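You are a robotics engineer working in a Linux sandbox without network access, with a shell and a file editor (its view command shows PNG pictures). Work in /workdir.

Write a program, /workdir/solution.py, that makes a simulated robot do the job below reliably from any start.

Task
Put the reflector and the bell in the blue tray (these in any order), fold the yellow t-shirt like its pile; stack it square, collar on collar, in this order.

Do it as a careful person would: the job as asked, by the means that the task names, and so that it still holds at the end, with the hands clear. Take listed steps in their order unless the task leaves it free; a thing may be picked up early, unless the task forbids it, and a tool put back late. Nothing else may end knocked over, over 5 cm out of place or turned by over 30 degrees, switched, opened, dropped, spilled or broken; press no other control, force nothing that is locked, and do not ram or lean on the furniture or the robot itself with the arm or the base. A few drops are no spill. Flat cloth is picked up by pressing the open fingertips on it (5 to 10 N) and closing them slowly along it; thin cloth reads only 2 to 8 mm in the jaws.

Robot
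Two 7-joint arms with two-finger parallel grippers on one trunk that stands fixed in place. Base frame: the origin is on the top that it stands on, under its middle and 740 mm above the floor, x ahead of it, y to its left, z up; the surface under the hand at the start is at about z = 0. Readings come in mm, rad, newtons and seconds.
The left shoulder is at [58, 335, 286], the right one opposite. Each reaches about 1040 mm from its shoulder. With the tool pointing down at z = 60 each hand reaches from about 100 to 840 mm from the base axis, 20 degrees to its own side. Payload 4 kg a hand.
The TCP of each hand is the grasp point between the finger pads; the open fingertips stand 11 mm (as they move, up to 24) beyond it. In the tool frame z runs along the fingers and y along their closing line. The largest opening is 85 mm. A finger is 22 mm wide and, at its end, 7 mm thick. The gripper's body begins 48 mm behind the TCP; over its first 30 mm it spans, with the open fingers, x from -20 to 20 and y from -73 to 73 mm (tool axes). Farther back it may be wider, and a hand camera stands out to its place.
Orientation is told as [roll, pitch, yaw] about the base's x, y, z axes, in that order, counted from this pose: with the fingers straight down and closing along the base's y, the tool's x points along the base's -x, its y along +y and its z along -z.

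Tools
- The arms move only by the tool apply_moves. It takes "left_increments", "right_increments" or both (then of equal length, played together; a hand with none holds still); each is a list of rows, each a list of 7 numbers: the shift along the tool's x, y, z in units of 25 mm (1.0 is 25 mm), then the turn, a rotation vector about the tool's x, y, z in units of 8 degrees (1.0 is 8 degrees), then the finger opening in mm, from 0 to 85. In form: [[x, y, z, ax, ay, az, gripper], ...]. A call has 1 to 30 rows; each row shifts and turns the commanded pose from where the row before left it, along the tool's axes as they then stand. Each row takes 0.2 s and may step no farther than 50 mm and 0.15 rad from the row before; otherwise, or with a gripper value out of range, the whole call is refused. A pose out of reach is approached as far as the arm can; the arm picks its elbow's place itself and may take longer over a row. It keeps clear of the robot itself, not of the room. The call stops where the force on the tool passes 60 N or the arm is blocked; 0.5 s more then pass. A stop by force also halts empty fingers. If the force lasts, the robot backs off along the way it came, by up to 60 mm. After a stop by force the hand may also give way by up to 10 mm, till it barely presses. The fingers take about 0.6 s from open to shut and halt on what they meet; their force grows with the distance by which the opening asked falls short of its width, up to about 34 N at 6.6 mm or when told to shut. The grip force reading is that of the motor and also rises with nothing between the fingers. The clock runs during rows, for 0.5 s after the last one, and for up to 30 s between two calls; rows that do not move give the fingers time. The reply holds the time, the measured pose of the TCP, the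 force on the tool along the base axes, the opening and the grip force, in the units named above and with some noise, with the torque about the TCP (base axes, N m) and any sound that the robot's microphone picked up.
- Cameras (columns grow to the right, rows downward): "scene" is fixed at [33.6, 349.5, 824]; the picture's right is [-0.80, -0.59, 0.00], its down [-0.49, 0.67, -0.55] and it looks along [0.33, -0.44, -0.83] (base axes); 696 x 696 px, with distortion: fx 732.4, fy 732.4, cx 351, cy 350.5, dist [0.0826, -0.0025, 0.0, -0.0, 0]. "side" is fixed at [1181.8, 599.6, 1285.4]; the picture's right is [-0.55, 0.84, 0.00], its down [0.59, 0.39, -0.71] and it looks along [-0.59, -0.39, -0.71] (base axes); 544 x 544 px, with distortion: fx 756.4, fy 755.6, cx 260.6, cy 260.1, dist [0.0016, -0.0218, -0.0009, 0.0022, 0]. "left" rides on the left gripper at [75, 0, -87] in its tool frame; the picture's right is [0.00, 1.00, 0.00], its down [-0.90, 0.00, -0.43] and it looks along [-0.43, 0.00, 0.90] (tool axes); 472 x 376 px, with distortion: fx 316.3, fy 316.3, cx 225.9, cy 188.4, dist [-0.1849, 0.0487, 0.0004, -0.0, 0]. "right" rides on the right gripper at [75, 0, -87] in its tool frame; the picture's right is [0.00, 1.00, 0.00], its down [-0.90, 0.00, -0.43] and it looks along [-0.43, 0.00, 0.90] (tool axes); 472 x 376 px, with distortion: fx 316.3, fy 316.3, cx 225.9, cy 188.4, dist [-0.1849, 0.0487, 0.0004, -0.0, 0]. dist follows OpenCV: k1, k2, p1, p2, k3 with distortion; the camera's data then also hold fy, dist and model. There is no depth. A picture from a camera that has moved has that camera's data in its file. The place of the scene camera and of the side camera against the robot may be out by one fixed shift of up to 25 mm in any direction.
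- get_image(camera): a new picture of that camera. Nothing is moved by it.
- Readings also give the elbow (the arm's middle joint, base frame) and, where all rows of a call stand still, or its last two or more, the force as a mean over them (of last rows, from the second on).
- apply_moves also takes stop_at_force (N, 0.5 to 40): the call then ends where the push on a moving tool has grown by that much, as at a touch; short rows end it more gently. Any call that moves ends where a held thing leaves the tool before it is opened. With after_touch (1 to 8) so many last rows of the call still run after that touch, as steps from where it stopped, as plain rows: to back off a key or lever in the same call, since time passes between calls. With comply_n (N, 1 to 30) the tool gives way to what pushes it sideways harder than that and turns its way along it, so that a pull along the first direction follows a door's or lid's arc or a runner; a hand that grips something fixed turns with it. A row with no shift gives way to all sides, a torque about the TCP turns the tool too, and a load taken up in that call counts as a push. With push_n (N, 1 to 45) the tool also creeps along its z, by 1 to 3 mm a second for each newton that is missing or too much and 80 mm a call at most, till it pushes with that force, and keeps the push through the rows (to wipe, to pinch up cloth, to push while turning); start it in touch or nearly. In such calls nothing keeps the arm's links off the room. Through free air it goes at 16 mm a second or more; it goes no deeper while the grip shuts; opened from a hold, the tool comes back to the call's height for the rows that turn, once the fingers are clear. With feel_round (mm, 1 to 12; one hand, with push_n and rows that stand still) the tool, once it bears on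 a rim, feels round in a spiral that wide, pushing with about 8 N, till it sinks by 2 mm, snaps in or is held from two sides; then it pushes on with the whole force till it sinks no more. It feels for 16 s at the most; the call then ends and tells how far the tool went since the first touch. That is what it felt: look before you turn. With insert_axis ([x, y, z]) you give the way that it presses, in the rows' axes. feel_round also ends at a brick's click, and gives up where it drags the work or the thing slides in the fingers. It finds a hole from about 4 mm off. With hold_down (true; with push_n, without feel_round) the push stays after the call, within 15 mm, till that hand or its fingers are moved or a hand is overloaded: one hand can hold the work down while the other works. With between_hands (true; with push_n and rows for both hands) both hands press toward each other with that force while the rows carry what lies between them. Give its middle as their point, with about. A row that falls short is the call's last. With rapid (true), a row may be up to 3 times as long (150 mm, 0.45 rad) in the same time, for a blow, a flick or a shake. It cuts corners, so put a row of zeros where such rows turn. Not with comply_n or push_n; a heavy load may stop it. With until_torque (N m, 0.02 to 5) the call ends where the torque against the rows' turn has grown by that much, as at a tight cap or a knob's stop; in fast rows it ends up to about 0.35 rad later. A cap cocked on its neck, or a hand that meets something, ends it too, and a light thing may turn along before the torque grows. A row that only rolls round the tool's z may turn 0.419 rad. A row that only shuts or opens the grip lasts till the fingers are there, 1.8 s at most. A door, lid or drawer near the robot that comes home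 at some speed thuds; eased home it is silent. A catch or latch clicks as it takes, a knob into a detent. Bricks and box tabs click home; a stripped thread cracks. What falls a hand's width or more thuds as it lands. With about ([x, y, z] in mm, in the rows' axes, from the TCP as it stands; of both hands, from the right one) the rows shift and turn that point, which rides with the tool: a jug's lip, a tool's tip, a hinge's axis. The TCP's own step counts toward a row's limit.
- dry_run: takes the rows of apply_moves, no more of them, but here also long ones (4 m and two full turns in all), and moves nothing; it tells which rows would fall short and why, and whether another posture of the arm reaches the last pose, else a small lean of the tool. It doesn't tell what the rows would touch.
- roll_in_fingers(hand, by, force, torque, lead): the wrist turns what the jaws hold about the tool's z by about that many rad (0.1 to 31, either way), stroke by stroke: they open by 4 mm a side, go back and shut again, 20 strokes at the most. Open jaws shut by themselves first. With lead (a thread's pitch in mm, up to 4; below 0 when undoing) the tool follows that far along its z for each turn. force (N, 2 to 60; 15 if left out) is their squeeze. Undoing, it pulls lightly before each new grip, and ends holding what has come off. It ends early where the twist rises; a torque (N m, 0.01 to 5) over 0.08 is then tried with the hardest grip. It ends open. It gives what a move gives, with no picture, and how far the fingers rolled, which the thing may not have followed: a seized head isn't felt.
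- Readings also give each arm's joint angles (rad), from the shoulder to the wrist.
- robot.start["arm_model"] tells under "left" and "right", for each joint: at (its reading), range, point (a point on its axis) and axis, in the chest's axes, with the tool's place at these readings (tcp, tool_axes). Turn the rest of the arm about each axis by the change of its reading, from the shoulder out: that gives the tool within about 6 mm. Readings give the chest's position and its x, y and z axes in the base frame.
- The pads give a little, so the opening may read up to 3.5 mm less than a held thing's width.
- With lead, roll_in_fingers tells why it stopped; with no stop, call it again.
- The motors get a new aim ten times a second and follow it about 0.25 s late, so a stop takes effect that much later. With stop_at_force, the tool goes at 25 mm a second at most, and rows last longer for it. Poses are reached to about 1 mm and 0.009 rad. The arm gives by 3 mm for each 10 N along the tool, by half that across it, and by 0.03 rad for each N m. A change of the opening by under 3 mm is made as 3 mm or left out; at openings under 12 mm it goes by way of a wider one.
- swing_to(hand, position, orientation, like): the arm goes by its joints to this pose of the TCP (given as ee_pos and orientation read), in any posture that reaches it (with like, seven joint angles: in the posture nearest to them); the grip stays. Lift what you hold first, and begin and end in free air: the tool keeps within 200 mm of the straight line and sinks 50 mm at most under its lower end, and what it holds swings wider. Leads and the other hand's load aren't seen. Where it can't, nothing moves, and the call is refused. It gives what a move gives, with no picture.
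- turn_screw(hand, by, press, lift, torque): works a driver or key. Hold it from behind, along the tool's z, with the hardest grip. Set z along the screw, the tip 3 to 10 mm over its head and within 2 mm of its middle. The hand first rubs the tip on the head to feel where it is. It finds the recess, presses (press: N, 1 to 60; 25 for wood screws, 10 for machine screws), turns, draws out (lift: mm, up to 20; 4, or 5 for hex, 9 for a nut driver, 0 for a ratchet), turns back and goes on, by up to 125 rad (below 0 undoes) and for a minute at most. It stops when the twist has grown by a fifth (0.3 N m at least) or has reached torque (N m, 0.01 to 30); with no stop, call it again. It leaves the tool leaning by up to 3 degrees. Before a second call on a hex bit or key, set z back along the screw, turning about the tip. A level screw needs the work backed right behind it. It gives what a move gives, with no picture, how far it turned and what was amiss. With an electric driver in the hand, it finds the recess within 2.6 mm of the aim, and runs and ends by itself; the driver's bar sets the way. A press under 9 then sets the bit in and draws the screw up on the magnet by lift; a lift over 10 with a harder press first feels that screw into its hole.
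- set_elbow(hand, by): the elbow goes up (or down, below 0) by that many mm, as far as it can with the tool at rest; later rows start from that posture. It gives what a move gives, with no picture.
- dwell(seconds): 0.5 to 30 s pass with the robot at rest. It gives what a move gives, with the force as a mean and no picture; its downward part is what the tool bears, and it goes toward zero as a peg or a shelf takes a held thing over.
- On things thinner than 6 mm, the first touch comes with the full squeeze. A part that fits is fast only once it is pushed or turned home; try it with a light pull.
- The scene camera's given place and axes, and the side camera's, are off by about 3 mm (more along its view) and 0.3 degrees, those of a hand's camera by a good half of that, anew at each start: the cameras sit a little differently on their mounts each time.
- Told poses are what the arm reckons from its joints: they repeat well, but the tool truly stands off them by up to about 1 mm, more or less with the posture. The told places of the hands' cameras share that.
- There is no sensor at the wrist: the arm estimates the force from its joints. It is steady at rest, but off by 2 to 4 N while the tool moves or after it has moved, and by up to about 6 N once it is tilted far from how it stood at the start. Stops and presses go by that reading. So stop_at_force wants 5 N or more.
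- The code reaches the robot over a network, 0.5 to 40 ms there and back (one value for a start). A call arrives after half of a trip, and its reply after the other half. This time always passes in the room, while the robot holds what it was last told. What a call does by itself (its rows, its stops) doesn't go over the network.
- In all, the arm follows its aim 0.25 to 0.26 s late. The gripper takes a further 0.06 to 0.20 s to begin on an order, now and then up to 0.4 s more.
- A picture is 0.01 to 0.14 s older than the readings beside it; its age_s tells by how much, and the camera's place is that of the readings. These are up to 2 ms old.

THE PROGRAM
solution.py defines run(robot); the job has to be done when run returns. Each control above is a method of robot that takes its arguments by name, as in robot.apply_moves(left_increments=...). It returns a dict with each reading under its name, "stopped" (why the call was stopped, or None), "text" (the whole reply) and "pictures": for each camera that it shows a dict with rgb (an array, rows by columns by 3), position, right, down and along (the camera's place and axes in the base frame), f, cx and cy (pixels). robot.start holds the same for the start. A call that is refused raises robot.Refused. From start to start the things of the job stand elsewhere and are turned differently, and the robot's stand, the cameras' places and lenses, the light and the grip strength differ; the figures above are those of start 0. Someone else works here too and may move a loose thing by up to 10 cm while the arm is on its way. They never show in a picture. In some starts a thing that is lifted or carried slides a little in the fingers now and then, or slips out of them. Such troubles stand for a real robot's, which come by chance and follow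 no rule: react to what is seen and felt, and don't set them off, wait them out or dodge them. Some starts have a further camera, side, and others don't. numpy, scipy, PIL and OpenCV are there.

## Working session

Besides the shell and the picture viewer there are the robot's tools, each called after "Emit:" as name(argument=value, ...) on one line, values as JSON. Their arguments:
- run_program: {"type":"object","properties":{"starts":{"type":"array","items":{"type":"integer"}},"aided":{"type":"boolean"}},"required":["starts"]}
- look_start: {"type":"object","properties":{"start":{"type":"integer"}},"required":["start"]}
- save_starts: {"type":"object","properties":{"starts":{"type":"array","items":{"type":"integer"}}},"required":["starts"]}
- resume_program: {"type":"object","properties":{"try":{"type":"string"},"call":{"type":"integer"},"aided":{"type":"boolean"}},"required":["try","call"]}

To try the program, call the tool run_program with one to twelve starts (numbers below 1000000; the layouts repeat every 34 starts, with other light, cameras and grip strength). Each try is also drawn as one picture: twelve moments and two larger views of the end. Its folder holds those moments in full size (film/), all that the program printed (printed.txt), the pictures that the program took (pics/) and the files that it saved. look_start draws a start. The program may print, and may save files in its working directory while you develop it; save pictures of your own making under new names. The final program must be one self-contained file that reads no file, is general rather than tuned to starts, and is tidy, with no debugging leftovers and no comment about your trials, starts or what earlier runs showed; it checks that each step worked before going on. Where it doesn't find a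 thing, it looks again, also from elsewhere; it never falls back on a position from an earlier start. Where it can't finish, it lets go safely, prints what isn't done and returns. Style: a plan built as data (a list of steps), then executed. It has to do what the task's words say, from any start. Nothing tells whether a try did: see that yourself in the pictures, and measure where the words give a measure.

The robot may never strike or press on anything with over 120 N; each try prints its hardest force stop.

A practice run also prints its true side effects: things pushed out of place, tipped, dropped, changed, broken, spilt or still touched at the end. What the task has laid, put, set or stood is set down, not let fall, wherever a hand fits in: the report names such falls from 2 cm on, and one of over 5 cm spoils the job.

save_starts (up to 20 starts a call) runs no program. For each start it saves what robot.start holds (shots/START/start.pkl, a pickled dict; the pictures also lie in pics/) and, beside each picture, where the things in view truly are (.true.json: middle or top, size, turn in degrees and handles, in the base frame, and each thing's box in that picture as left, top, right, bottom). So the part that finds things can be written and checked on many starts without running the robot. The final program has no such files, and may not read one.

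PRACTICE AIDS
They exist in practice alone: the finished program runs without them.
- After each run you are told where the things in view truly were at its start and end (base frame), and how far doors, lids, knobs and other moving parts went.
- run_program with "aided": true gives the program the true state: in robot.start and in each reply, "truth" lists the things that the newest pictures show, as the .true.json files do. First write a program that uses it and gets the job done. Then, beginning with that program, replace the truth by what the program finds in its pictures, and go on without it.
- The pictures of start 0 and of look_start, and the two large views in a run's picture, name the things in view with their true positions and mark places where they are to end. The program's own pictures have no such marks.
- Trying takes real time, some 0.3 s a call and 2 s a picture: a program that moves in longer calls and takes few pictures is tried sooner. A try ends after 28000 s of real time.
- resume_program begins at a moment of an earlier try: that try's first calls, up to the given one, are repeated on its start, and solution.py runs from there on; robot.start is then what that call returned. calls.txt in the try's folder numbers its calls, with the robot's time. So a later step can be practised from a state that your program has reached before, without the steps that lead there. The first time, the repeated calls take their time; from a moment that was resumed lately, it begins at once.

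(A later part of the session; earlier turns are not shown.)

```bash
cd /workdir; cat src/i_steps.py
```

```text
# ---------------------------------------------------------------- handling the shirt

MOST_CARRIES = 40       # after so many moves of the cloth the spreading is given up


def backed_off(pose, distance):
    return pose - np.concatenate([distance * tool_axes(pose)[:, 2], np.zeros(3)])


def holding(arms, hands):
    return [hand for hand in hands if 0.8 < arms.width(hand) < 22]


def work_fingers(arms, poses, openings, scoops):
    """Append rows that set the openings in turn; the hands sway by a hair, so that no row waits for the fingers."""
    for opening, sway in itertools.product(openings, (1.2, 0.0)):
        arms.add({hand: opened(pose, opening, scoops[hand]) + [*(sway * heading(pose[3])), 0, 0, 0, 0]
                  for hand, pose in poses.items()}, dict.fromkeys(poses, float(opening)))


def pinch(arms, poses, opening, scoops):
    """Press the open fingertips on the cloth and close them slowly along it; returns the hands that hold it."""
    starts = {hand: opened(pose, opening, scoops[hand]) for hand, pose in poses.items()}
    arms.pose = arms.measured()
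    arms.add({hand: raised(pose, 14) for hand, pose in starts.items()})
    arms.play()
    arms.add(starts, rows=2)
    work_fingers(arms, poses, [*np.arange(opening, 12, -7), 0], scoops)
    arms.play()
    for _ in range(3):
        stuck = [hand for hand in poses if arms.width(hand) > 14]
        if stuck:
            arms.add({hand: raised(arms.pose[hand], 2) for hand in stuck}, rows=3)
            arms.play()
    return holding(arms, poses)


def release(arms, hands):
    work_fingers(arms, {hand: arms.pose[hand] for hand in hands}, [34, 34], dict.fromkeys(hands, (0, 0)))
    arms.add({hand: backed_off(arms.pose[hand], 40) for hand in hands}, step=20)
    arms.lift(hands, max(arms.pose[hand][2] for hand in hands) + 50)


def follow_holding(arms, paths, step, turn_back, until=None):
    """Follow paths from where the hands are; tells whether the cloth came along.

    If it did not, what is still held is put down at the paths' start or, from the point turn_back on, at their end.
    """
    held = holding(arms, paths)
    arms.follow({hand: path[:until] for hand, path in paths.items()}, step)
    if arms.play(exact=False) and holding(arms, paths) == held:
        return True
    off = sum(np.linalg.norm(path[:, :3] - arms.pose[hand][:3], axis=1) for hand, path in paths.items())
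    reached = off.argmin()
    for point in range(reached, -1, -1) if reached < turn_back else range(reached, len(off)):
        if holding(arms, paths):
            arms.add({hand: path[point] for hand, path in paths.items()}, step=step)
            arms.play(exact=False)
    set_down(arms)
    return False


def hang_and_lay(arms, paths, step):
    """Lift the cloth, widen the hands' distance until it is taut, and go on no wider; tells whether it came along."""
    line = paths["left"][:, :2] - paths["right"][:, :2]
    spans = np.linalg.norm(line, axis=1)
    if spans[3] - spans[2] < 15:
        return follow_holding(arms, paths, step, turn_back=2)
    if not follow_holding(arms, paths, step, turn_back=2, until=3):
        return False
    arms.add({hand: path[3] for hand, path in paths.items()})
    if not arms.play(exact=False, stop_at_force=7):
        span = np.linalg.norm(arms.pose["left"][:2] - arms.pose["right"][:2]) - 12
        inward = np.pad(over(spans - span)[:, None] / 2 * unit(line), ((0, 0), (0, 4)))
        paths = {hand: np.array([eased(hand, pose, arms.limits) for pose in path - SIDE[hand] * inward])
                 for hand, path in paths.items()}
    return follow_holding(arms, {hand: path[3:] for hand, path in paths.items()}, step, turn_back=0)


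def carry_cloth(scene, options, step=ROW_SHIFT, hang=False, enough=2):
    """Pinch the cloth, carry it along the easiest of the tracks and let go; tells whether it came along."""
    arms = scene.arms
    scene.carries += 1
    paths, cost, tracks = easiest(options, arms.limits)
    if cost > 1.5 * TOO_TIGHT:
        raise Setback("the shirt is out of reach")
    opening, goals = max(track.opening for track in tracks.values()), {}
    for hand, path in paths.items():
        path[0] = resting_on(path[0])
        above = in_free_air(raised(opened(path[0], opening, tracks[hand].scoop), 20), path[0, 2] + 70)
        goals[hand] = eased(hand, above, arms.limits)
    resting = {OTHER[hand]: arms.aside(OTHER[hand], paths[hand]) for hand in paths if len(paths) == 1}
    arms.travel({**resting, **goals}, dict.fromkeys(paths, opening))
    scene.cloth = None
    pinched = pinch(arms, {hand: path[0] for hand, path in paths.items()}, opening,
                    {hand: track.scoop for hand, track in tracks.items()})
    carried = len(pinched) >= min(enough, len(paths))
    if carried and hang:
        carried = hang_and_lay(arms, paths, step)
    elif carried:
        carried = follow_holding(arms, paths, step, turn_back=len(paths[pinched[0]]) // 2)
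    scene.held = [arms.pose[hand][:2] for hand in paths]
    release(arms, paths)
    if not carried and any(scene.things["tray"].distance(path[0]) < 70 for path in paths.values()):
        scene.locate("tray")
    return carried


def see_shirt(scene, z=5.0):
    """Look at the shirt where it is expected, and from elsewhere until all of its outline has been seen."""
    views, attempts = [], iter(range(5))
    while scene.cloth is None:
        if next(attempts, None) is None:
            raise Setback("the shirt is not in sight")
        if scene.shirt is None:
            overview(scene)
            scene.shirt = spot_shirt(scene)
            continue
        outline = grown(scene.shirt, 25).corners()
        points = evenly(np.concatenate([outline, outline[:1]]), 90)
        points = scene.shirt.middle + 0.9 * (points - scene.shirt.middle)
        try:
            views.append(look_at(scene.arms, np.column_stack([points, 0 * points[:, 0]]), nearest=400, avoid=views))
            cloth = Cloth(views, scene.shirt.middle, z, scene.things["pile"])
        except Setback:
            scene.shirt = None
            continue
        scene.shirt = cloth.box
        if cloth.hidden < 10 or len(views) > 2:
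            scene.cloth = cloth
    return scene.cloth


def expect(scene, frame, low, high, half_width):
    scene.shirt = Box(frame.point((low + high) / 2), frame.angle, high - low, 2 * half_width, 110.0)


def within_reach(scene, cloth, wished, depth=2.0):
    """The place on the cloth nearest to a wished one where the fingers find table and room."""
    places = cloth.sheet.xy[cloth.distances < -depth]
    places = places[(scene.table.distance(places) < -12) & (room(scene, places) > 30)]
    if not len(places):
        raise Setback("the shirt cannot be reached")
    nearest = places[np.linalg.norm(places - wished, axis=1).argmin()]
    return wished if np.linalg.norm(nearest - wished) < cloth.sheet.cell else nearest


def hem_pinches(scene, cloth, corners):
    """Where to take the hem by two corners, in their order."""
    line = unit(corners[0].place - corners[1].place)
    inward = across(line) * np.sign(across(line) @ (corners[0].inward + corners[1].inward))
    return [within_reach(scene, cloth, corner.place + EDGE_INSET * inward - sign * CORNER_INSET * line)
            for corner, sign in zip(corners, (1, -1))]


def hem_orders(scene, corners):
    """The ways to give the hem's corners to the hands, the better one first: it leaves the front underneath."""
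    left, right = sorted(corners, key=lambda corner: -scene.place.local(corner.place)[1])
    line = unit(left.place - right.place)
    if abs(line @ heading(scene.place.angle)) < 0.8:
        return [(left, right)]
    keeps_face = across(left.inward + right.inward) @ line > 0
    body = Box((left.place + right.place) / 2, bearing(across(-line if keeps_face else line)), 0, 0)
    return [(left, right), (right, left)][::-1 if keeps_face == scene.cloth.shows_print(body) else 1]


def turn_over(scene):
    """Swap the hands on the hem, by way of setting it down crosswise, and spread the shirt on its other face."""
    cloth = scene.cloth
    pinches = hem_pinches(scene, cloth, cloth.corners_at(scene.frame.point(0, np.array([BODY_HALF, -BODY_HALF]))))
    if not carry_cloth(scene, [crosswise_tracks(scene, pinches, side) for side in (1, -1)], hang=True):
        return False
    expect(scene, scene.place, 20, 350, 170)
    swapped = see_shirt(scene).corners_at(scene.held[::-1])
    return count_near(swapped, scene.held) == 2 and spread_by_hem(scene, [swapped])


def transfer(scene, packet, goal, flip, enough=2):
    """Carry the packet to a place, and note whether it lies on the pile then; tells whether all went as planned."""
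    options = [transfer_tracks(packet, goal, flip, short) for short in (-25, -5, 10, 20)]
    carried = carry_cloth(scene, options, step=35, enough=enough)
    pile, (left, right) = scene.things["pile"], scene.held
    scene.stacked = None
    if pile.distance((left + right) / 2) < 20:
        axis = across(unit(left - right)) * -np.sign(np.cos(pile.angle))
        middle = (left + right) / 2 + (packet.length / 2 - PACKET_BITE) * axis
        scene.shirt, scene.stacked = None, Box(middle, bearing(axis), packet.length, packet.width, pile.height)
    return carried


def packet_on_table(frame, cloth):
    """The box of the folded shirt, from its near edge to the collar."""
    fold = cloth.ends(frame, 50)[0]
    sides, length = cloth.sides(frame, fold + 25, fold + 65), frame.length - fold
    middle = np.clip(0, 70 - sides[-1], sides[1] - 70) if sides[1] + sides[-1] > 210 else (sides[1] - sides[-1]) / 2
    return Box(frame.point(fold + length / 2, middle), frame.angle, length, 2 * SHOULDER_HALF)


def collar_swing(packet, cloth):
    """How far to the left of the hands' middle the collar hangs when a lopsided packet is lifted by its fold."""
    along, aside = packet.local(cloth.edge).T
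    left, right = (along[np.abs(aside - side * PACKET_GRIP) < 8].min(initial=0) for side in (1, -1))
    far = cloth.ends(packet, 75)[1]
    shoulders = cloth.sides(packet, far - 45, far - 25)
    return np.clip(0.8 * (left - right) + (shoulders[1] - shoulders[-1]) / 2 - 2.5, -26, 26)


def sleeve_pinch(scene, frame, side):
    """The place (along, aside) nearest to the tip of a sleeve that sticks out, or None."""
    places = scene.cloth.sheet.xy[scene.cloth.distances < -9]
    local = frame.local(places) * [1, side]
    free = ((scene.table.distance(places) < -16) & (room(scene, places) > 38)
            & (local[:, 0] > 250) & (local[:, 1] > SHOULDER_HALF + 22))
    return local[free][(local[free] @ [0.7, 1.0]).argmax()] if free.any() else None


def hang_and_see(scene, *options):
    """Hang the shirt along the easiest of the tracks, and look at how it has come to lie."""
    carried = carry_cloth(scene, options, hang=True)
    expect(scene, scene.place, 0, SHIRT_LENGTH, CUFF[1])
    see_shirt(scene)
    return carried


def spread_by_hem(scene, orders):
    return hang_and_see(scene, *(spreading_tracks(scene, hem_pinches(scene, scene.cloth, corners), 15 * rank)
                                 for rank, corners in enumerate(orders)))


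def spread_by_far_end(scene):
    far_end = scene.place.local(scene.cloth.edge)[:, 0].max() + 40
    return spread_by_hem(scene, [scene.cloth.corners_at(scene.place.point(far_end, np.array([190, -190])))])


def shake_out(scene):
    """Free the hem of a roughly spread shirt by lifting its sleeves, and spread it again."""
    sleeves = {side: sleeve_pinch(scene, scene.place, side) for side in (1, -1)}
    if all(sleeve is not None for sleeve in sleeves.values()):
        pinches = [scene.place.point(along, side * aside) for side, (along, aside) in sleeves.items()]
        drop = np.clip(max(along for along, _ in sleeves.values()) + 25, CUFF_DROP + 25, HEM_DROP)
        if hang_and_see(scene, opening_tracks(scene, pinches, drop=drop)):
            spread_by_far_end(scene)


def unfold(scene):
    """Lay the folded shirt front up on the table, and let it fall open by lifting its shoulders."""
    place, scene.folded = scene.place, False
    packet = scene.stacked or packet_on_table(scene.frame, see_shirt(scene, 14.0))
    goal = Box(place.point(max(220, packet.length / 2 + 35)), place.angle + np.pi, 0, 0)
    transfer(scene, packet, goal, flip=not scene.stacked, enough=1)
    if scene.stacked:
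        raise Setback("the shirt did not come off the pile")
    scene.shirt = replace(goal, length=packet.length + 30, width=220)
    for _ in range(3):
        cloth = see_shirt(scene, 14.0)
        collar = place.local(cloth.edge)[:, 0].min()
        sides = cloth.sides(place, collar + 70, collar + 110)
        middle = np.clip(0, SHOULDER_HALF - sides[-1], sides[1] - SHOULDER_HALF)
        pinches = [within_reach(scene, cloth, place.point(collar + 28, middle + 68 * side), 10) for side in (1, -1)]
        span = np.linalg.norm(pinches[0] - pinches[1]) + 8
        carried = hang_and_see(scene, opening_tracks(scene, pinches, span, SHOULDER_DROP, margin=85))
        if carried and scene.cloth.area > 0.4 * SHIRT_AREA:
            if spread_by_far_end(scene):
                shake_out(scene)
            return


def spread_shirt(scene):
    """Lay the shirt out flat, front down: first by two far corners, to free the hem, then by the hem."""
    scene.place = scene.place or choose_frame(scene)
    if scene.stacked or scene.folded:
        unfold(scene)
    by_hem, second_go = False, True
    while scene.carries < MOST_CARRIES:
        cloth = see_shirt(scene)
        frame = scene.frame = cloth.spread_frame(scene.place, scene.table)
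        hem = cloth.hem(scene.held)
        if frame and cloth.shows_print(frame):
            by_hem = turn_over(scene)
        elif frame and (cloth.lies_open(frame, scene.table) or not second_go):
            return
        elif frame or (by_hem and cloth.area > 0.55 * SHIRT_AREA and (not hem or count_near(hem, scene.held) == 2)):
            shake_out(scene)
            by_hem, second_go = False, second_go and not frame
        elif hem:
            by_hem = spread_by_hem(scene, hem_orders(scene, hem))
        else:
            corners = sorted(cloth.far_corners(scene.held), key=lambda corner: -corner.place[1])
            hang_and_see(scene, opening_tracks(scene, [within_reach(scene, cloth, c.inside(14)) for c in corners]))
            by_hem = False
    raise Setback("the shirt does not lie flat")


def fold_side(scene, side):
    """Fold one side of the shirt, with its sleeve, over onto the back; again, if a part stays out."""
    frame, scene.folded = scene.frame, True
    for _ in range(4):
        cloth = see_shirt(scene, 7.0)
        edge, sleeve = cloth.sides(frame, 20, 60)[side], sleeve_pinch(scene, frame, side)
        sleeves = [] if sleeve is None else [sleeve_track(frame, side, *sleeve)]
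        if edge > HEM_HALF + 35:
            hems = hem_tracks(frame, side, cloth.ends(frame, 70)[0], edge)
            carry_cloth(scene, [shared for hem in hems for shared in either_way(sleeves + [hem])], step=35)
        elif sleeves:
            carry_cloth(scene, either_way(sleeves), step=35)
        else:
            return
    raise Rumpled("the shirt's side does not stay folded")


def fold_half(scene):
    """Bring the hem up toward the shoulders."""
    frame, cloth = scene.frame, see_shirt(scene, 7.0)
    low, high = cloth.sides(frame, 25, 90), cloth.sides(frame, 290, 350)
    if not (125 < low[1] + low[-1] < 200 and 155 < high[1] + high[-1] < 208):
        raise Rumpled("the folded sides do not leave the width of the pile")
    hem, chest = (frame.point(along, (sides[1] - sides[-1]) / 2)
                  for along, sides in ((cloth.ends(frame, 50)[0], low), (320, high)))
    scene.frame = frame = Box(hem, bearing(chest - hem), 0, 0)
    frame.length = cloth.neck(frame, scene.table)
    if frame.length < SHIRT_LENGTH - 50:
        raise Rumpled("the shirt is bunched up along its length")
    edge = frame.local([within_reach(scene, cloth, frame.point(6, side * STRIP_GRIP)) for side in (1, -1)])
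    if not carry_cloth(scene, [half_tracks(frame, edge + [STRIP_BITE - 6, 0], scene.arms.limits)]):
        raise Setback("the hem did not come along")
    expect(scene, frame, frame.length - PACKET_LENGTH - 20, frame.length + 20, SHOULDER_HALF + 20)


def stack(scene):
    """Turn the packet over onto the pile, collar on collar."""
    frame, cloth = scene.frame, see_shirt(scene, 14.0)
    packet, (along, aside) = packet_on_table(frame, cloth), frame.local(cloth.edge).T
    if not -35 < packet.length - PACKET_LENGTH < 26 or along.max() > frame.length + 30 or np.ptp(aside) > 224:
        raise Rumpled("the packet does not have the size of the pile")
    pile, swing = scene.locate("pile"), collar_swing(packet, cloth)
    goal = replace(pile, middle=pile.point(0, swing / 2), angle=pile.angle + swing / (packet.length - PACKET_BITE))
    if not transfer(scene, packet, goal, flip=True) and not scene.stacked:
        raise Setback("the packet did not come along")


def stroke(scene, place, shift, opening, turn=0.0):
    """Press the open fingertips lightly on the stack and draw them a little way; the upper layers go along."""
    arms, pile = scene.arms, scene.things["pile"]
    points = np.array([at_height(pile.point(*xy), pile.height + 6) for xy in (place, np.add(place, shift))])
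    track = Track(points, pile.angle + bearing(across(shift)), 30, 1e3, np.array([0, turn]), rolls=0.0)
    paths, cost, _ = easiest([{hand: track} for hand in HANDS], arms.limits)
    (hand, (start, end)), = paths.items()
    if cost > TOO_TIGHT:
        return
    arms.travel({hand: eased(hand, raised(start, 85), arms.limits), OTHER[hand]: arms.aside(OTHER[hand], paths[hand])},
                {hand: opening})
    arms.add({hand: raised(start, 40)})
    arms.play()
    height = lower(arms, hand, start, 5)
    arms.add({hand: arms.pose[hand]}, rows=3)
    arms.add({hand: raised(end, height)}, step=6)
    arms.play(exact=False, push_n=4)
    arms.lift([hand], CLEAR_HEIGHT, step=25)


def inspect_stack(scene):
    """How far the shirt's neck and chest are off their places, and how far it juts out over the pile's edges."""
    pile, views = scene.things["pile"], []
    half = np.array([pile.length, pile.width]) / 2
    patch = pile.point(*np.transpose(list(itertools.product(np.linspace(-1.25, 1.25, 6), repeat=2)) * half))
    for sign in (1, -1):
        views.append(look_at(scene.arms, np.column_stack([patch, np.full(len(patch), pile.height)]), nearest=380,
                             aim=at_height(pile.point(*(sign * half)), pile.height)))
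    fronts = [front for front in (find_front(view, pile) for view in views) if front]
    if not fronts:
        raise Rumpled("the shirt on the pile does not show its front")
    neck, chest = np.mean(fronts, 0) - [(PILE_NECK, 0), (PILE_NECK - NECK_TO_PRINT, 0)]
    outlines = [pile.local(Cloth([view], pile.middle, pile.height).edge) for view in views]
    juts = []
    for axis, sign in itertools.product((0, 1), (1, -1)):
        nearest = np.argmin([abs(sign * pile.local(view.position)[axis] - half[axis]) for view in views])
        juts.append((sign * outlines[nearest][:, axis]).max() - half[axis])
    return neck, chest, np.array(juts)


def smooth(scene):
    """Stroke the crease that the fingers have left out toward the fold and toward the collar."""
    stroke(scene, (-100, 0), (-14, 0), OPEN)
    stroke(scene, (0, 0), (14, 0), OPEN)


def square_up(scene):
    """Stroke the collar of the shirt on the pile toward its place, until it lies square."""
    for tries_left in (2, 1, 0):
        neck, chest, juts = inspect_stack(scene)
        along, aside = -np.clip(0.85 * neck, [-20, -30], [12, 30])
        if tries_left and abs(neck[1]) > 15:
            stroke(scene, (50, 0.7 * neck[1] + 52 * np.sign(aside)), (0, aside), 50.0, aside / 170)
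        elif tries_left and not -11 < neck[0] < 19:
            stroke(scene, (0 if along > 0 else -70, 0), (along, 0), OPEN)
        else:
            break
    too_large = juts.max() > 25 or juts.reshape(2, 2).sum(1).max() > 36
    if too_large or abs(neck[0]) > 23 or abs(neck[1]) > 20 or abs(chest[1]) > 20:
        raise Rumpled("the shirt does not lie square on the pile")


def keep_in_tray(scene):
    """Make sure that the small things have stayed in the tray."""
    for name in SMALL_THINGS:
        put_in_tray(scene, name)


def clear_hands(scene):
    scene.arms.go_home()
```

```bash
cd /workdir; cat src/g_cloth.py src/h_fold.py
```

```text
# ---------------------------------------------------------------- seeing the shirt

# A spread shirt, measured from the middle of its hem as (toward the collar, aside).
# Its frame is a box with that origin and that direction, whose length reaches to the neck.
SHIRT_LENGTH, BODY_HALF, ARMPIT, CUFF = 432.0, 158.0, 250.0, (332.0, 228.0)
SHIRT_AREA = 145000.0
# The collar's seam is an arc round the neck, with these half axes (down the chest, aside).
COLLAR_SEAM, NECK_TO_PRINT = (60.0, 55.0), 146.0
PILE_NECK = 104.0       # how far the neck of a folded shirt lies from its middle


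@dataclass
class Corner:
    place: np.ndarray
    inward: np.ndarray
    angle: float        # between the edges right at the corner
    wide_angle: float   # between the edges a hand's width away

    def inside(self, depth):
        return self.place + depth * self.inward


def count_near(corners, places):
    return sum(any(np.linalg.norm(corner.place - place) < 60 for place in places) for corner in corners)


def grown(box, margin):
    return Box(box.middle, box.angle, box.length + 2 * margin, box.width + 2 * margin, box.height)


def cover(box, view, sheet, z):
    """The cells of the plane at height z in which a picture shows a box."""
    corners = box.corners() - view.position[:2]
    levels = [view.position[:2] + corners * (view.position[2] - z) / (view.position[2] - h) for h in (0, box.height)]
    cells = (np.concatenate(levels) - sheet.low) / sheet.cell
    return cv2.fillConvexPoly(np.zeros(sheet.shape, np.uint8), cv2.convexHull(cells[:, ::-1].astype(np.int32)), 1) > 0


class Cloth:
    """The largest yellow cloth in the pictures, as it lies at height z; the pile is left out."""

    def __init__(self, views, middle, z, pile=None):
        self.sheet = sheet = Sheet.around(middle, 420, 2.0)
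        self.colours = colours = Colours(*Mosaic(views).top(sheet, z))
        yellow = smoothed(colours.yellow, 1.0)
        for view in views if pile else []:
            yellow &= ~cover(grown(pile, 5), view, sheet, z)
        parts = blobs(ndimage.binary_opening(yellow, iterations=2), sheet, 12000)
        if not parts:
            raise Setback("the shirt is not in sight")
        self.mask = parts[0]
        self.area = self.mask.sum() * sheet.cell ** 2
        self.box = enclosing_box(sheet.xy[self.mask], 110.0)
        self.distances = signed_distance(self.mask, sheet)
        line = max(cv2.findContours(self.mask.astype(np.uint8), cv2.RETR_EXTERNAL, cv2.CHAIN_APPROX_NONE)[0], key=len)
        self.edge = evenly(sheet.place(np.concatenate([line, line[:1]])[:, 0, ::-1]), 3.0)
        self.hidden = 3.0 * (sheet.read(cv2.erode(colours.seen.astype(np.uint8), np.ones((5, 5))), self.edge) < 1).sum()

    def distance(self, xy):
        return self.sheet.read(self.distances, xy, 100.0)

    def bends(self):
        """A corner for each point of the outline, and which of them turn outward sharply."""
        edge = ndimage.gaussian_filter1d(self.edge, 0.8, axis=0, mode="wrap")
        back, ahead, far_back, far_ahead = (unit(np.roll(edge, steps, 0) - edge) for steps in (11, -11, 35, -35))
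        inward = unit(back + ahead)
        angle, wide = (np.arccos(np.clip((a * b).sum(1), -1, 1)) for a, b in ((back, ahead), (far_back, far_ahead)))
        angle = np.where(self.distance(edge + 8 * inward) < 0, angle, np.pi)
        sharp = (angle < np.radians(135)) & (angle == ndimage.minimum_filter1d(angle, 13, mode="wrap"))
        return [Corner(*values) for values in zip(self.edge, inward, angle, wide)], sharp

    def corners(self):
        return list(itertools.compress(*self.bends()))

    def corners_at(self, places):
        """The corners nearest to some places; where the outline is round, its nearest point stands in."""
        bends, sharp = self.bends()
        blunt = np.where(sharp, 0, [20 + 10 * bend.angle for bend in bends])
        return [bends[(np.linalg.norm(self.edge - place, axis=1) + blunt).argmin()] for place in places]

    def far_corners(self, held):
        """The two corners that are sharpest and farthest apart, and if possible not those just held."""
        corners = self.corners()
        if len(corners) < 2:
            corners = self.bends()[0][::8]
        return min(itertools.combinations(corners, 2), key=lambda pair: (
            40 * (pair[0].angle + pair[1].angle) - np.linalg.norm(pair[0].place - pair[1].place)
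            + 170 * count_near(pair, held)))

    def hem(self, held):
        """Two square corners with a straight edge as long as the hem between them, or None."""
        fits = []
        for pair in itertools.combinations(self.corners(), 2):
            width = np.linalg.norm(pair[0].place - pair[1].place)
            bulge = np.abs(self.distance(np.linspace(pair[0].place, pair[1].place, 20))).max()
            skew = sum(abs(angle - np.pi / 2) for corner in pair for angle in (corner.angle, corner.wide_angle))
            misfit = bulge + 15 * skew + over(2 * BODY_HALF - width) / 6 + over(width - 2 * BODY_HALF - 10)
            if width > BODY_HALF + 30:
                fits.append((misfit + 5 * count_near(pair, held) ** 2, pair))
        misfit, pair = min(fits, key=lambda fit: fit[0], default=(np.inf, None))
        return pair if misfit < 60 and self.area > 0.35 * SHIRT_AREA else None

    def spread_frame(self, guess, table):
        """Where a flat shirt lies near a guess (the hem's middle, the collar's way), or None."""
        body = evenly(mirrored([(ARMPIT - 50, -BODY_HALF), (0, -BODY_HALF)]), 10)
        place, misfit = fit_outline(self.sheet, self.mask, body, [*guess.middle, guess.angle])
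        frame = Box(place[:2], place[2], SHIRT_LENGTH, 0)
        shoulders = frame.point(np.array([340, 340, 375]), np.array([-95, 95, 0]))
        covered = (self.distance(shoulders) < 0) | (table.distance(shoulders) > 0)
        near = np.linalg.norm(frame.middle - guess.middle) < 70 and abs(frame.angle - guess.angle) < 0.25
        whole = covered.all() and self.area > 0.8 * SHIRT_AREA
        return frame if near and whole and np.percentile(np.abs(misfit), 85) < 14 else None

    def lies_open(self, frame, table):
        """Whether a flat shirt has its full length and both of its sleeves out."""
        along, aside = frame.local(self.sheet.xy[self.mask]).T
        sleeves = [(side * aside[along > ARMPIT - 30] > BODY_HALF + 7).sum() * self.sheet.cell ** 2 for side in (1, -1)]
        collar = frame.point(SHIRT_LENGTH - 37)
        return min(sleeves) > 800 and (self.distance(collar) < 0 or table.distance(collar) > -8)

    def shows_print(self, frame):
        chest = Box(frame.point(SHIRT_LENGTH - NECK_TO_PRINT), frame.angle, 170, 170).distance(self.sheet.xy) < 0
        return (print_mask(self.colours, self.mask, self.sheet) & chest).sum() * self.sheet.cell ** 2 > 120

    def ends(self, frame, half_width):
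        """Between which distances along a frame's axis the cloth lies."""
        along, aside = frame.local(self.edge).T
        along = along[np.abs(aside) < half_width]
        if len(along) < 10:
            raise Rumpled("the shirt does not lie where it was laid")
        return np.median(along[along < (along.min() + along.max()) / 2]), along.max()

    def neck(self, frame, table):
        """How far along a frame the neck lies; one that hangs over the table's edge is taken to be in its place."""
        far = self.ends(frame, 70)[1]
        if table.distance(frame.point(far)) > 8:
            return SHIRT_LENGTH + 1
        return min(far - 5, SHIRT_LENGTH + 8)

    def sides(self, frame, low, high):
        """For each side of a frame's axis (1 is its left), how far out the cloth ends along a stretch of it."""
        along, aside = frame.local(self.sheet.xy[self.mask]).T
        bands = [aside[np.abs(along - middle) < 3] for middle in np.linspace(low, high, 5)]
        if not all(len(band) for band in bands):
            raise Rumpled("the shirt does not lie where it was laid")
        return {side: np.median([(side * band).max() for band in bands]) for side in (1, -1)}


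def find_front(view, pile):
    """Where the neck and the middle of the print lie on the pile, from its middle; None if the print is hidden."""
    sheet = Sheet.around(pile.middle, 220, 1.5)
    colours = Colours(*view.top(sheet, pile.height + 20))
    cloth = ndimage.binary_fill_holes(colours.yellow) & (pile.distance(sheet.xy) < 40)
    printed = print_mask(colours, cloth, sheet)
    if printed.sum() * sheet.cell ** 2 < 300:
        return None
    chest = pile.local(sheet.xy[printed]).mean(0)
    dark = cv2.GaussianBlur(colours.light, (0, 0), 2.5) - colours.light
    dark = cv2.GaussianBlur(np.clip(dark, -0.04, 0.04) * ndimage.binary_erosion(cloth, iterations=4), (0, 0), 1.0)
    seam = heading(np.radians(np.arange(115, 246, 3))) * COLLAR_SEAM
    necks = chest + np.array(list(itertools.product(NECK_TO_PRINT + np.arange(-18, 19, 1.5), np.arange(-45, 46, 1.5))))
    match = sheet.read(dark, pile.point(*np.moveaxis(necks[:, None] + seam, -1, 0))).mean(1)
    return necks[match.argmax()], chest
# ---------------------------------------------------------------- planning the shirt's moves

# The folded shirt is a little narrower at the hem, so that the lower half stays hidden under the chest.
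PACKET_LENGTH, HEM_HALF, SHOULDER_HALF = 229.0, 75.0, 88.0
EDGE_INSET, CORNER_INSET, HEM_STRETCH, HEM_DROP = 3.0, 8.0, 10.0, 420.0
CUFF_SPAN, CUFF_DROP, SHOULDER_DROP = 415.0, 345.0, 400.0
FLAP_SHIFT = 8.0        # both sides are put down this far to the left of their mirror images
# A pinch on the strip's corner gathers the least cloth at this slant of its closing line, and more at any other.
BEST_SLANT, MOST_GATHERED = 0.3, 45.0
PACKET_CREEP = 12.0     # how far the packet's middle moves toward the collar as it is let go and smoothed
PINCH_HEIGHT = 1.0
# Edges of several layers are scooped up: one finger pins them a bite from the edge, the other comes from outside.
STRIP_BITE, PACKET_BITE, SCOOP_START = 26.0, 32.0, 22.0
STRIP_GRIP, PACKET_GRIP = 57.0, 62.0    # how far from the middle the hands take them


def lay_way(end, axis, length, laid):
    """The way that lays hanging cloth out along an axis, moving against it and dragging the cloth a little."""
    taut = min(laid - 60, 0.75 * length)
    steps = [(laid + 35, length + 10), (laid - 0.4 * taut, length - 0.4 * taut), (laid - taut, length - taut + 5),
             (6, 16), (0, 10)]
    return np.array([at_height(end + along * axis, z) for along, z in steps])


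def hang_tracks(pinches, span, last_span, way, axis):
    """Both hands lift their pinches (left, right), draw them apart, and follow the way side by side."""
    middle, line = np.mean(pinches, 0), pinches[0] - pinches[1]
    turn = wrap(bearing(across(axis)) - bearing(line))
    lifted = 0.3 * middle + 0.7 * way[1, :2]
    rise = ((middle, PINCH_HEIGHT), (middle, 90), (lifted, 220), (lifted, 225),
            ((lifted + way[0, :2]) / 2, way[0, 2] + 25))
    middles = np.concatenate([[at_height(xy, z) for xy, z in rise], way])
    turns = turn * np.array([0, 0, 0.4, 0.4, 0.7] + [1] * len(way))
    first = np.linalg.norm(line)
    spans = np.array([first, first, min(first + 20, span), *[span] * 4, *[last_span] * 3])
    offsets = np.column_stack([heading(bearing(line) + turns) * spans[:, None] / 2, 0 * spans])
    return {hand: Track(middles + SIDE[hand] * offsets, bearing(across(line)), 20, 8, turns) for hand in HANDS}


def arc_track(start, end, height, insist, drawback=0.0):
    """A pinch that is carried over in an arc, as when turning a page."""
    angles = np.linspace(0, np.pi, 5)
    xy = start + np.outer(1 - np.cos(angles), end - start) / 2
    z = np.linspace(PINCH_HEIGHT, height, 5) + 0.375 * np.linalg.norm(end - start) * np.sin(angles)
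    return Track(np.column_stack([xy, z]), bearing(end - start), insist, 25, drawback=drawback)


def either_way(tracks):
    """The ways to share one or two tracks out to the hands."""
    return [dict(zip(hands, tracks)) for hands in (HANDS, HANDS[::-1])]


def easiest(options, limits):
    """The paths, the cost and the tracks of the best of several sets of tracks."""
    rated = [(*orient(tracks, limits), tracks) for tracks in options]
    return min(rated, key=lambda result: result[1] + max(track.drawback for track in result[2].values()))


def side_track(frame, side, along, aside, line, drawback=0.0):
    """The arc that mirrors a place on one side of the shirt in a line along it."""
    end = side * (2 * line - aside) + FLAP_SHIFT
    return arc_track(frame.point(along, side * aside), frame.point(along, end), 12, 10, drawback=drawback)


def hem_tracks(frame, side, start, edge):
    """Arcs for the side's edge: best from the hem's corner, else from farther up or farther in."""
    return [side_track(frame, side, start + 15 + up, edge - EDGE_INSET - inward, HEM_HALF + 8, up / 10 + inward / 4)
            for up, inward in ((0, 0), (25, 0), (50, 0), (0, 14), (25, 14))]


def sleeve_track(frame, side, along, aside):
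    """A sleeve that does not lie stretched out has slack, and so is drawn farther over."""
    return side_track(frame, side, along, aside, SHOULDER_HALF + 12 - np.clip(CUFF[1] - aside, 0, 45) / 4)


def half_track(frame, along, aside, slant=BEST_SLANT, insist=30):
    """The arc that turns a corner of the narrow strip over toward the shoulders; at its end the bite falls forward."""
    line = frame.length - PACKET_LENGTH + 5 - MOST_GATHERED * np.sin(slant - BEST_SLANT) ** 2
    return replace(arc_track(frame.point(along, aside), frame.point(2 * line - along, aside), 28, insist),
                   leans=np.outer([0, 0, 0, 0.5, 1], -0.5 * heading(frame.angle)),
                   closing=frame.angle - slant * np.sign(aside), opening=STRIP_BITE + SCOOP_START + 3,
                   scoop=heading(frame.angle - 0.8 * np.sign(aside)))


def half_tracks(frame, pinches, limits):
    """The arcs for both corners, each as long as suits the slant that its hand can pinch with."""
    paths, tracks = easiest(either_way([half_track(frame, *pinch) for pinch in pinches]), limits)[::2]
    for hand, path in paths.items():
        along, aside = frame.local(path[0])
        slant = wrap(frame.angle - path[0, 3] - np.pi / 2, np.pi) * np.sign(aside)
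        tracks[hand] = half_track(frame, along, aside, slant, insist=1000)
    return tracks


def transfer_tracks(packet, goal, flip, short):
    """Lift the packet by its fold, hang it over the goal's collar end, or short of it, and lay it front up.

    The boxes point to the collar, and their height is that of the surface under the packet.
    """
    length = packet.length - PACKET_BITE
    lifts = [(PACKET_BITE, PINCH_HEIGHT), (PACKET_BITE + 35, 110), (150, length + 60)]
    touch = packet.length / 2 - PACKET_CREEP - short
    end = touch - length + min(short, 0)
    lay = [(-60, length + 45), (touch - 40, length + 40), (touch, length + 15), (touch - 12, length - 18),
           (end + 0.62 * length, 0.7 * length), (end + 0.25 * length, 0.34 * length), (end, 16)]
    turns = wrap(goal.angle + flip * np.pi - packet.angle) * np.repeat([0, 1], [len(lifts), len(lay)])
    leans = np.outer(np.arange(len(turns)) >= len(turns) - 2, 0.6 * heading(goal.angle))
    hangs, steady, tracks = np.array([0, 0.5, 1, 1, 1, 1, 1, 1, 0.5, 0]), np.repeat([110, 20], [7, 2]), {}
    for hand in HANDS:
        aside = PACKET_GRIP * SIDE[hand] * np.sign(np.cos(packet.angle))
        points = [at_height(packet.point(along - packet.length / 2, aside), packet.height + z) for along, z in lifts]
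        points += [at_height(goal.point(along, -aside if flip else aside), goal.height + z) for along, z in lay]
        tracks[hand] = Track(np.array(points), packet.angle, 80, steady, turns, leans, rolls=2.0, hangs=hangs,
                             drawback=short / 2, opening=PACKET_BITE + SCOOP_START, scoop=heading(packet.angle))
    return tracks


def room(scene, xy):
    """The distance from places on the table to the nearest thing or part of the robot."""
    feet = np.array([(0, 0), SHOULDER["left"][:2], SHOULDER["right"][:2]])
    return np.min([box.distance(xy) for box in scene.arms.limits.boxes]
                  + [np.linalg.norm(xy - foot, axis=-1) - 55 for foot in feet], 0)


def awkward(xy, hands=HANDS):
    """A rough measure of how far the hands have to lean to get to places on the table."""
    reach = [np.linalg.norm(xy - SHOULDER[hand][:2], axis=-1) for hand in hands]
    return np.min([(over(280 - r) / 85) ** 2 + (over(r - 660) / 85) ** 2 for r in reach], 0)


def frames_to_try(scene, rough_cost, count):
    """The frames (middle, angle) that a rough cost finds best, no two of them alike."""
    grid = np.array(list(itertools.product(np.arange(90, 700, 12), np.arange(-700, 701, 14),
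                                           np.radians(np.arange(-45, 46, 5)))))
    grid = grid[(scene.table.distance(grid) < -20) & (room(scene, grid[:, :2]) > 15)]

    def at(points):
        return grid[:, None, :2] + turned(np.array(points, float)[None], grid[:, 2:])

    cost, found = rough_cost(at) + (grid[:, 2] / 0.4) ** 2, []
    left = cost.copy()
    for _ in range(count):
        best = left.argmin()
        found.append((cost[best], Box(grid[best, :2], grid[best, 2], SHIRT_LENGTH, 0)))
        left[np.linalg.norm((grid - grid[best]) * [1.5, 1, 200], axis=1) < 45] = np.inf
    return found


def choose_frame(scene):
    """Where to spread the shirt for folding: the middle of its hem and the direction of its collar."""
    body = [(SHIRT_LENGTH, 0), *itertools.product(np.linspace(0, 370, 9), np.linspace(-BODY_HALF, BODY_HALF, 7))]
    hem, cuffs = mirrored([(0, BODY_HALF)]), mirrored([CUFF])

    def rough_cost(at):
        cost = (over(22 - room(scene, at(body))) / 8).max(1) ** 2
        cost += (over(45 - room(scene, at(hem))) / 15).sum(1) + (over(30 - room(scene, at(cuffs))) / 18).sum(1)
        cost += ((over(scene.table.distance(at(hem)) + 30) / 6) ** 2).sum(1)
        cost += ((over(scene.table.distance(at(cuffs)) + 25) / 14) ** 2).sum(1)
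        cost += (over(scene.table.distance(at(body))).max(1) / 45) ** 2
        cost += sum(awkward(at([(0, SIDE[hand] * BODY_HALF), (SHIRT_LENGTH, SIDE[hand] * BODY_HALF)]), [hand]).sum(1)
                    for hand in HANDS)
        return cost

    def full_cost(frame):
        axis = heading(frame.angle)
        way = lay_way(frame.point(15), axis, HEM_DROP, HEM_DROP)[[0, 2, 4]]
        lay = {hand: Track(way + at_height(SIDE[hand] * BODY_HALF * across(axis), 0), frame.angle, 20, 8)
               for hand in HANDS}
        moves = [[lay], either_way([half_track(frame, STRIP_BITE, side * STRIP_GRIP) for side in (1, -1)])]
        moves += [either_way([hem_tracks(frame, side, 0, BODY_HALF)[1],
                              sleeve_track(frame, side, *np.subtract(CUFF, 12))]) for side in (1, -1)]
        return sum(easiest(options, scene.arms.limits)[1] for options in moves) / 3

    return min(frames_to_try(scene, rough_cost, 5), key=lambda found: found[0] + full_cost(found[1]))[1]


def lane_widths(scene, low, high):
    """How far to the left and to the right of the shirt's place the table is free between two distances along it."""
    lane = np.arange(low, high, 20)
    return [next(aside for aside in range(140, 300, 8)
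                 if aside > 270 or room(scene, scene.place.point(lane, side * aside)).min() < 35) for side in (1, -1)]


def opening_tracks(scene, pinches, span=CUFF_SPAN, drop=CUFF_DROP, margin=55):
    """Lift two corners, draw them apart, and lay the shirt out in a free lane, its lower edge away from the robot."""
    frame = scene.place
    far = next(along for along in range(390, 0, -10) if along < 220
               or scene.table.distance(frame.point(along, np.array([BODY_HALF, -BODY_HALF]))).max() < -margin)
    near = max(far - drop, 50)
    left, right = lane_widths(scene, near - 10, near + 190)
    last = min(span, left + right)
    offset = np.clip(0, last / 2 - right, left - last / 2)
    way = lay_way(frame.point(near, offset), heading(frame.angle), drop, far - near)
    return hang_tracks(pinches, span, last, way, heading(frame.angle))


def spreading_tracks(scene, pinches, drawback):
    """Hang the shirt by its hem, held taut so that it does not roll over, and lay it out in its place."""
    axis, span = heading(scene.place.angle), 2 * (BODY_HALF - CORNER_INSET)
    way = lay_way(scene.place.point(15), axis, HEM_DROP, HEM_DROP)
    tracks = hang_tracks(pinches, span + HEM_STRETCH, span + HEM_STRETCH, way, axis)
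    for hand, track in tracks.items():
        track.points[-1, :2] -= SIDE[hand] * (HEM_STRETCH - 4) / 2 * across(axis)
        track.drawback = drawback
    return tracks


def crosswise_tracks(scene, pinches, side):
    """Hang the shirt by its hem and lay it out across its place, with the collar to one side."""
    axis, span = side * across(heading(scene.place.angle)), 2 * (BODY_HALF - CORNER_INSET)
    ahead, behind = np.minimum(lane_widths(scene, 45, 345)[::side], [260, 170])
    way = lay_way(scene.place.point(195) - (behind - 10) * axis, axis, HEM_DROP, ahead + behind - 10)
    return hang_tracks(pinches, span, span, way, axis)
```

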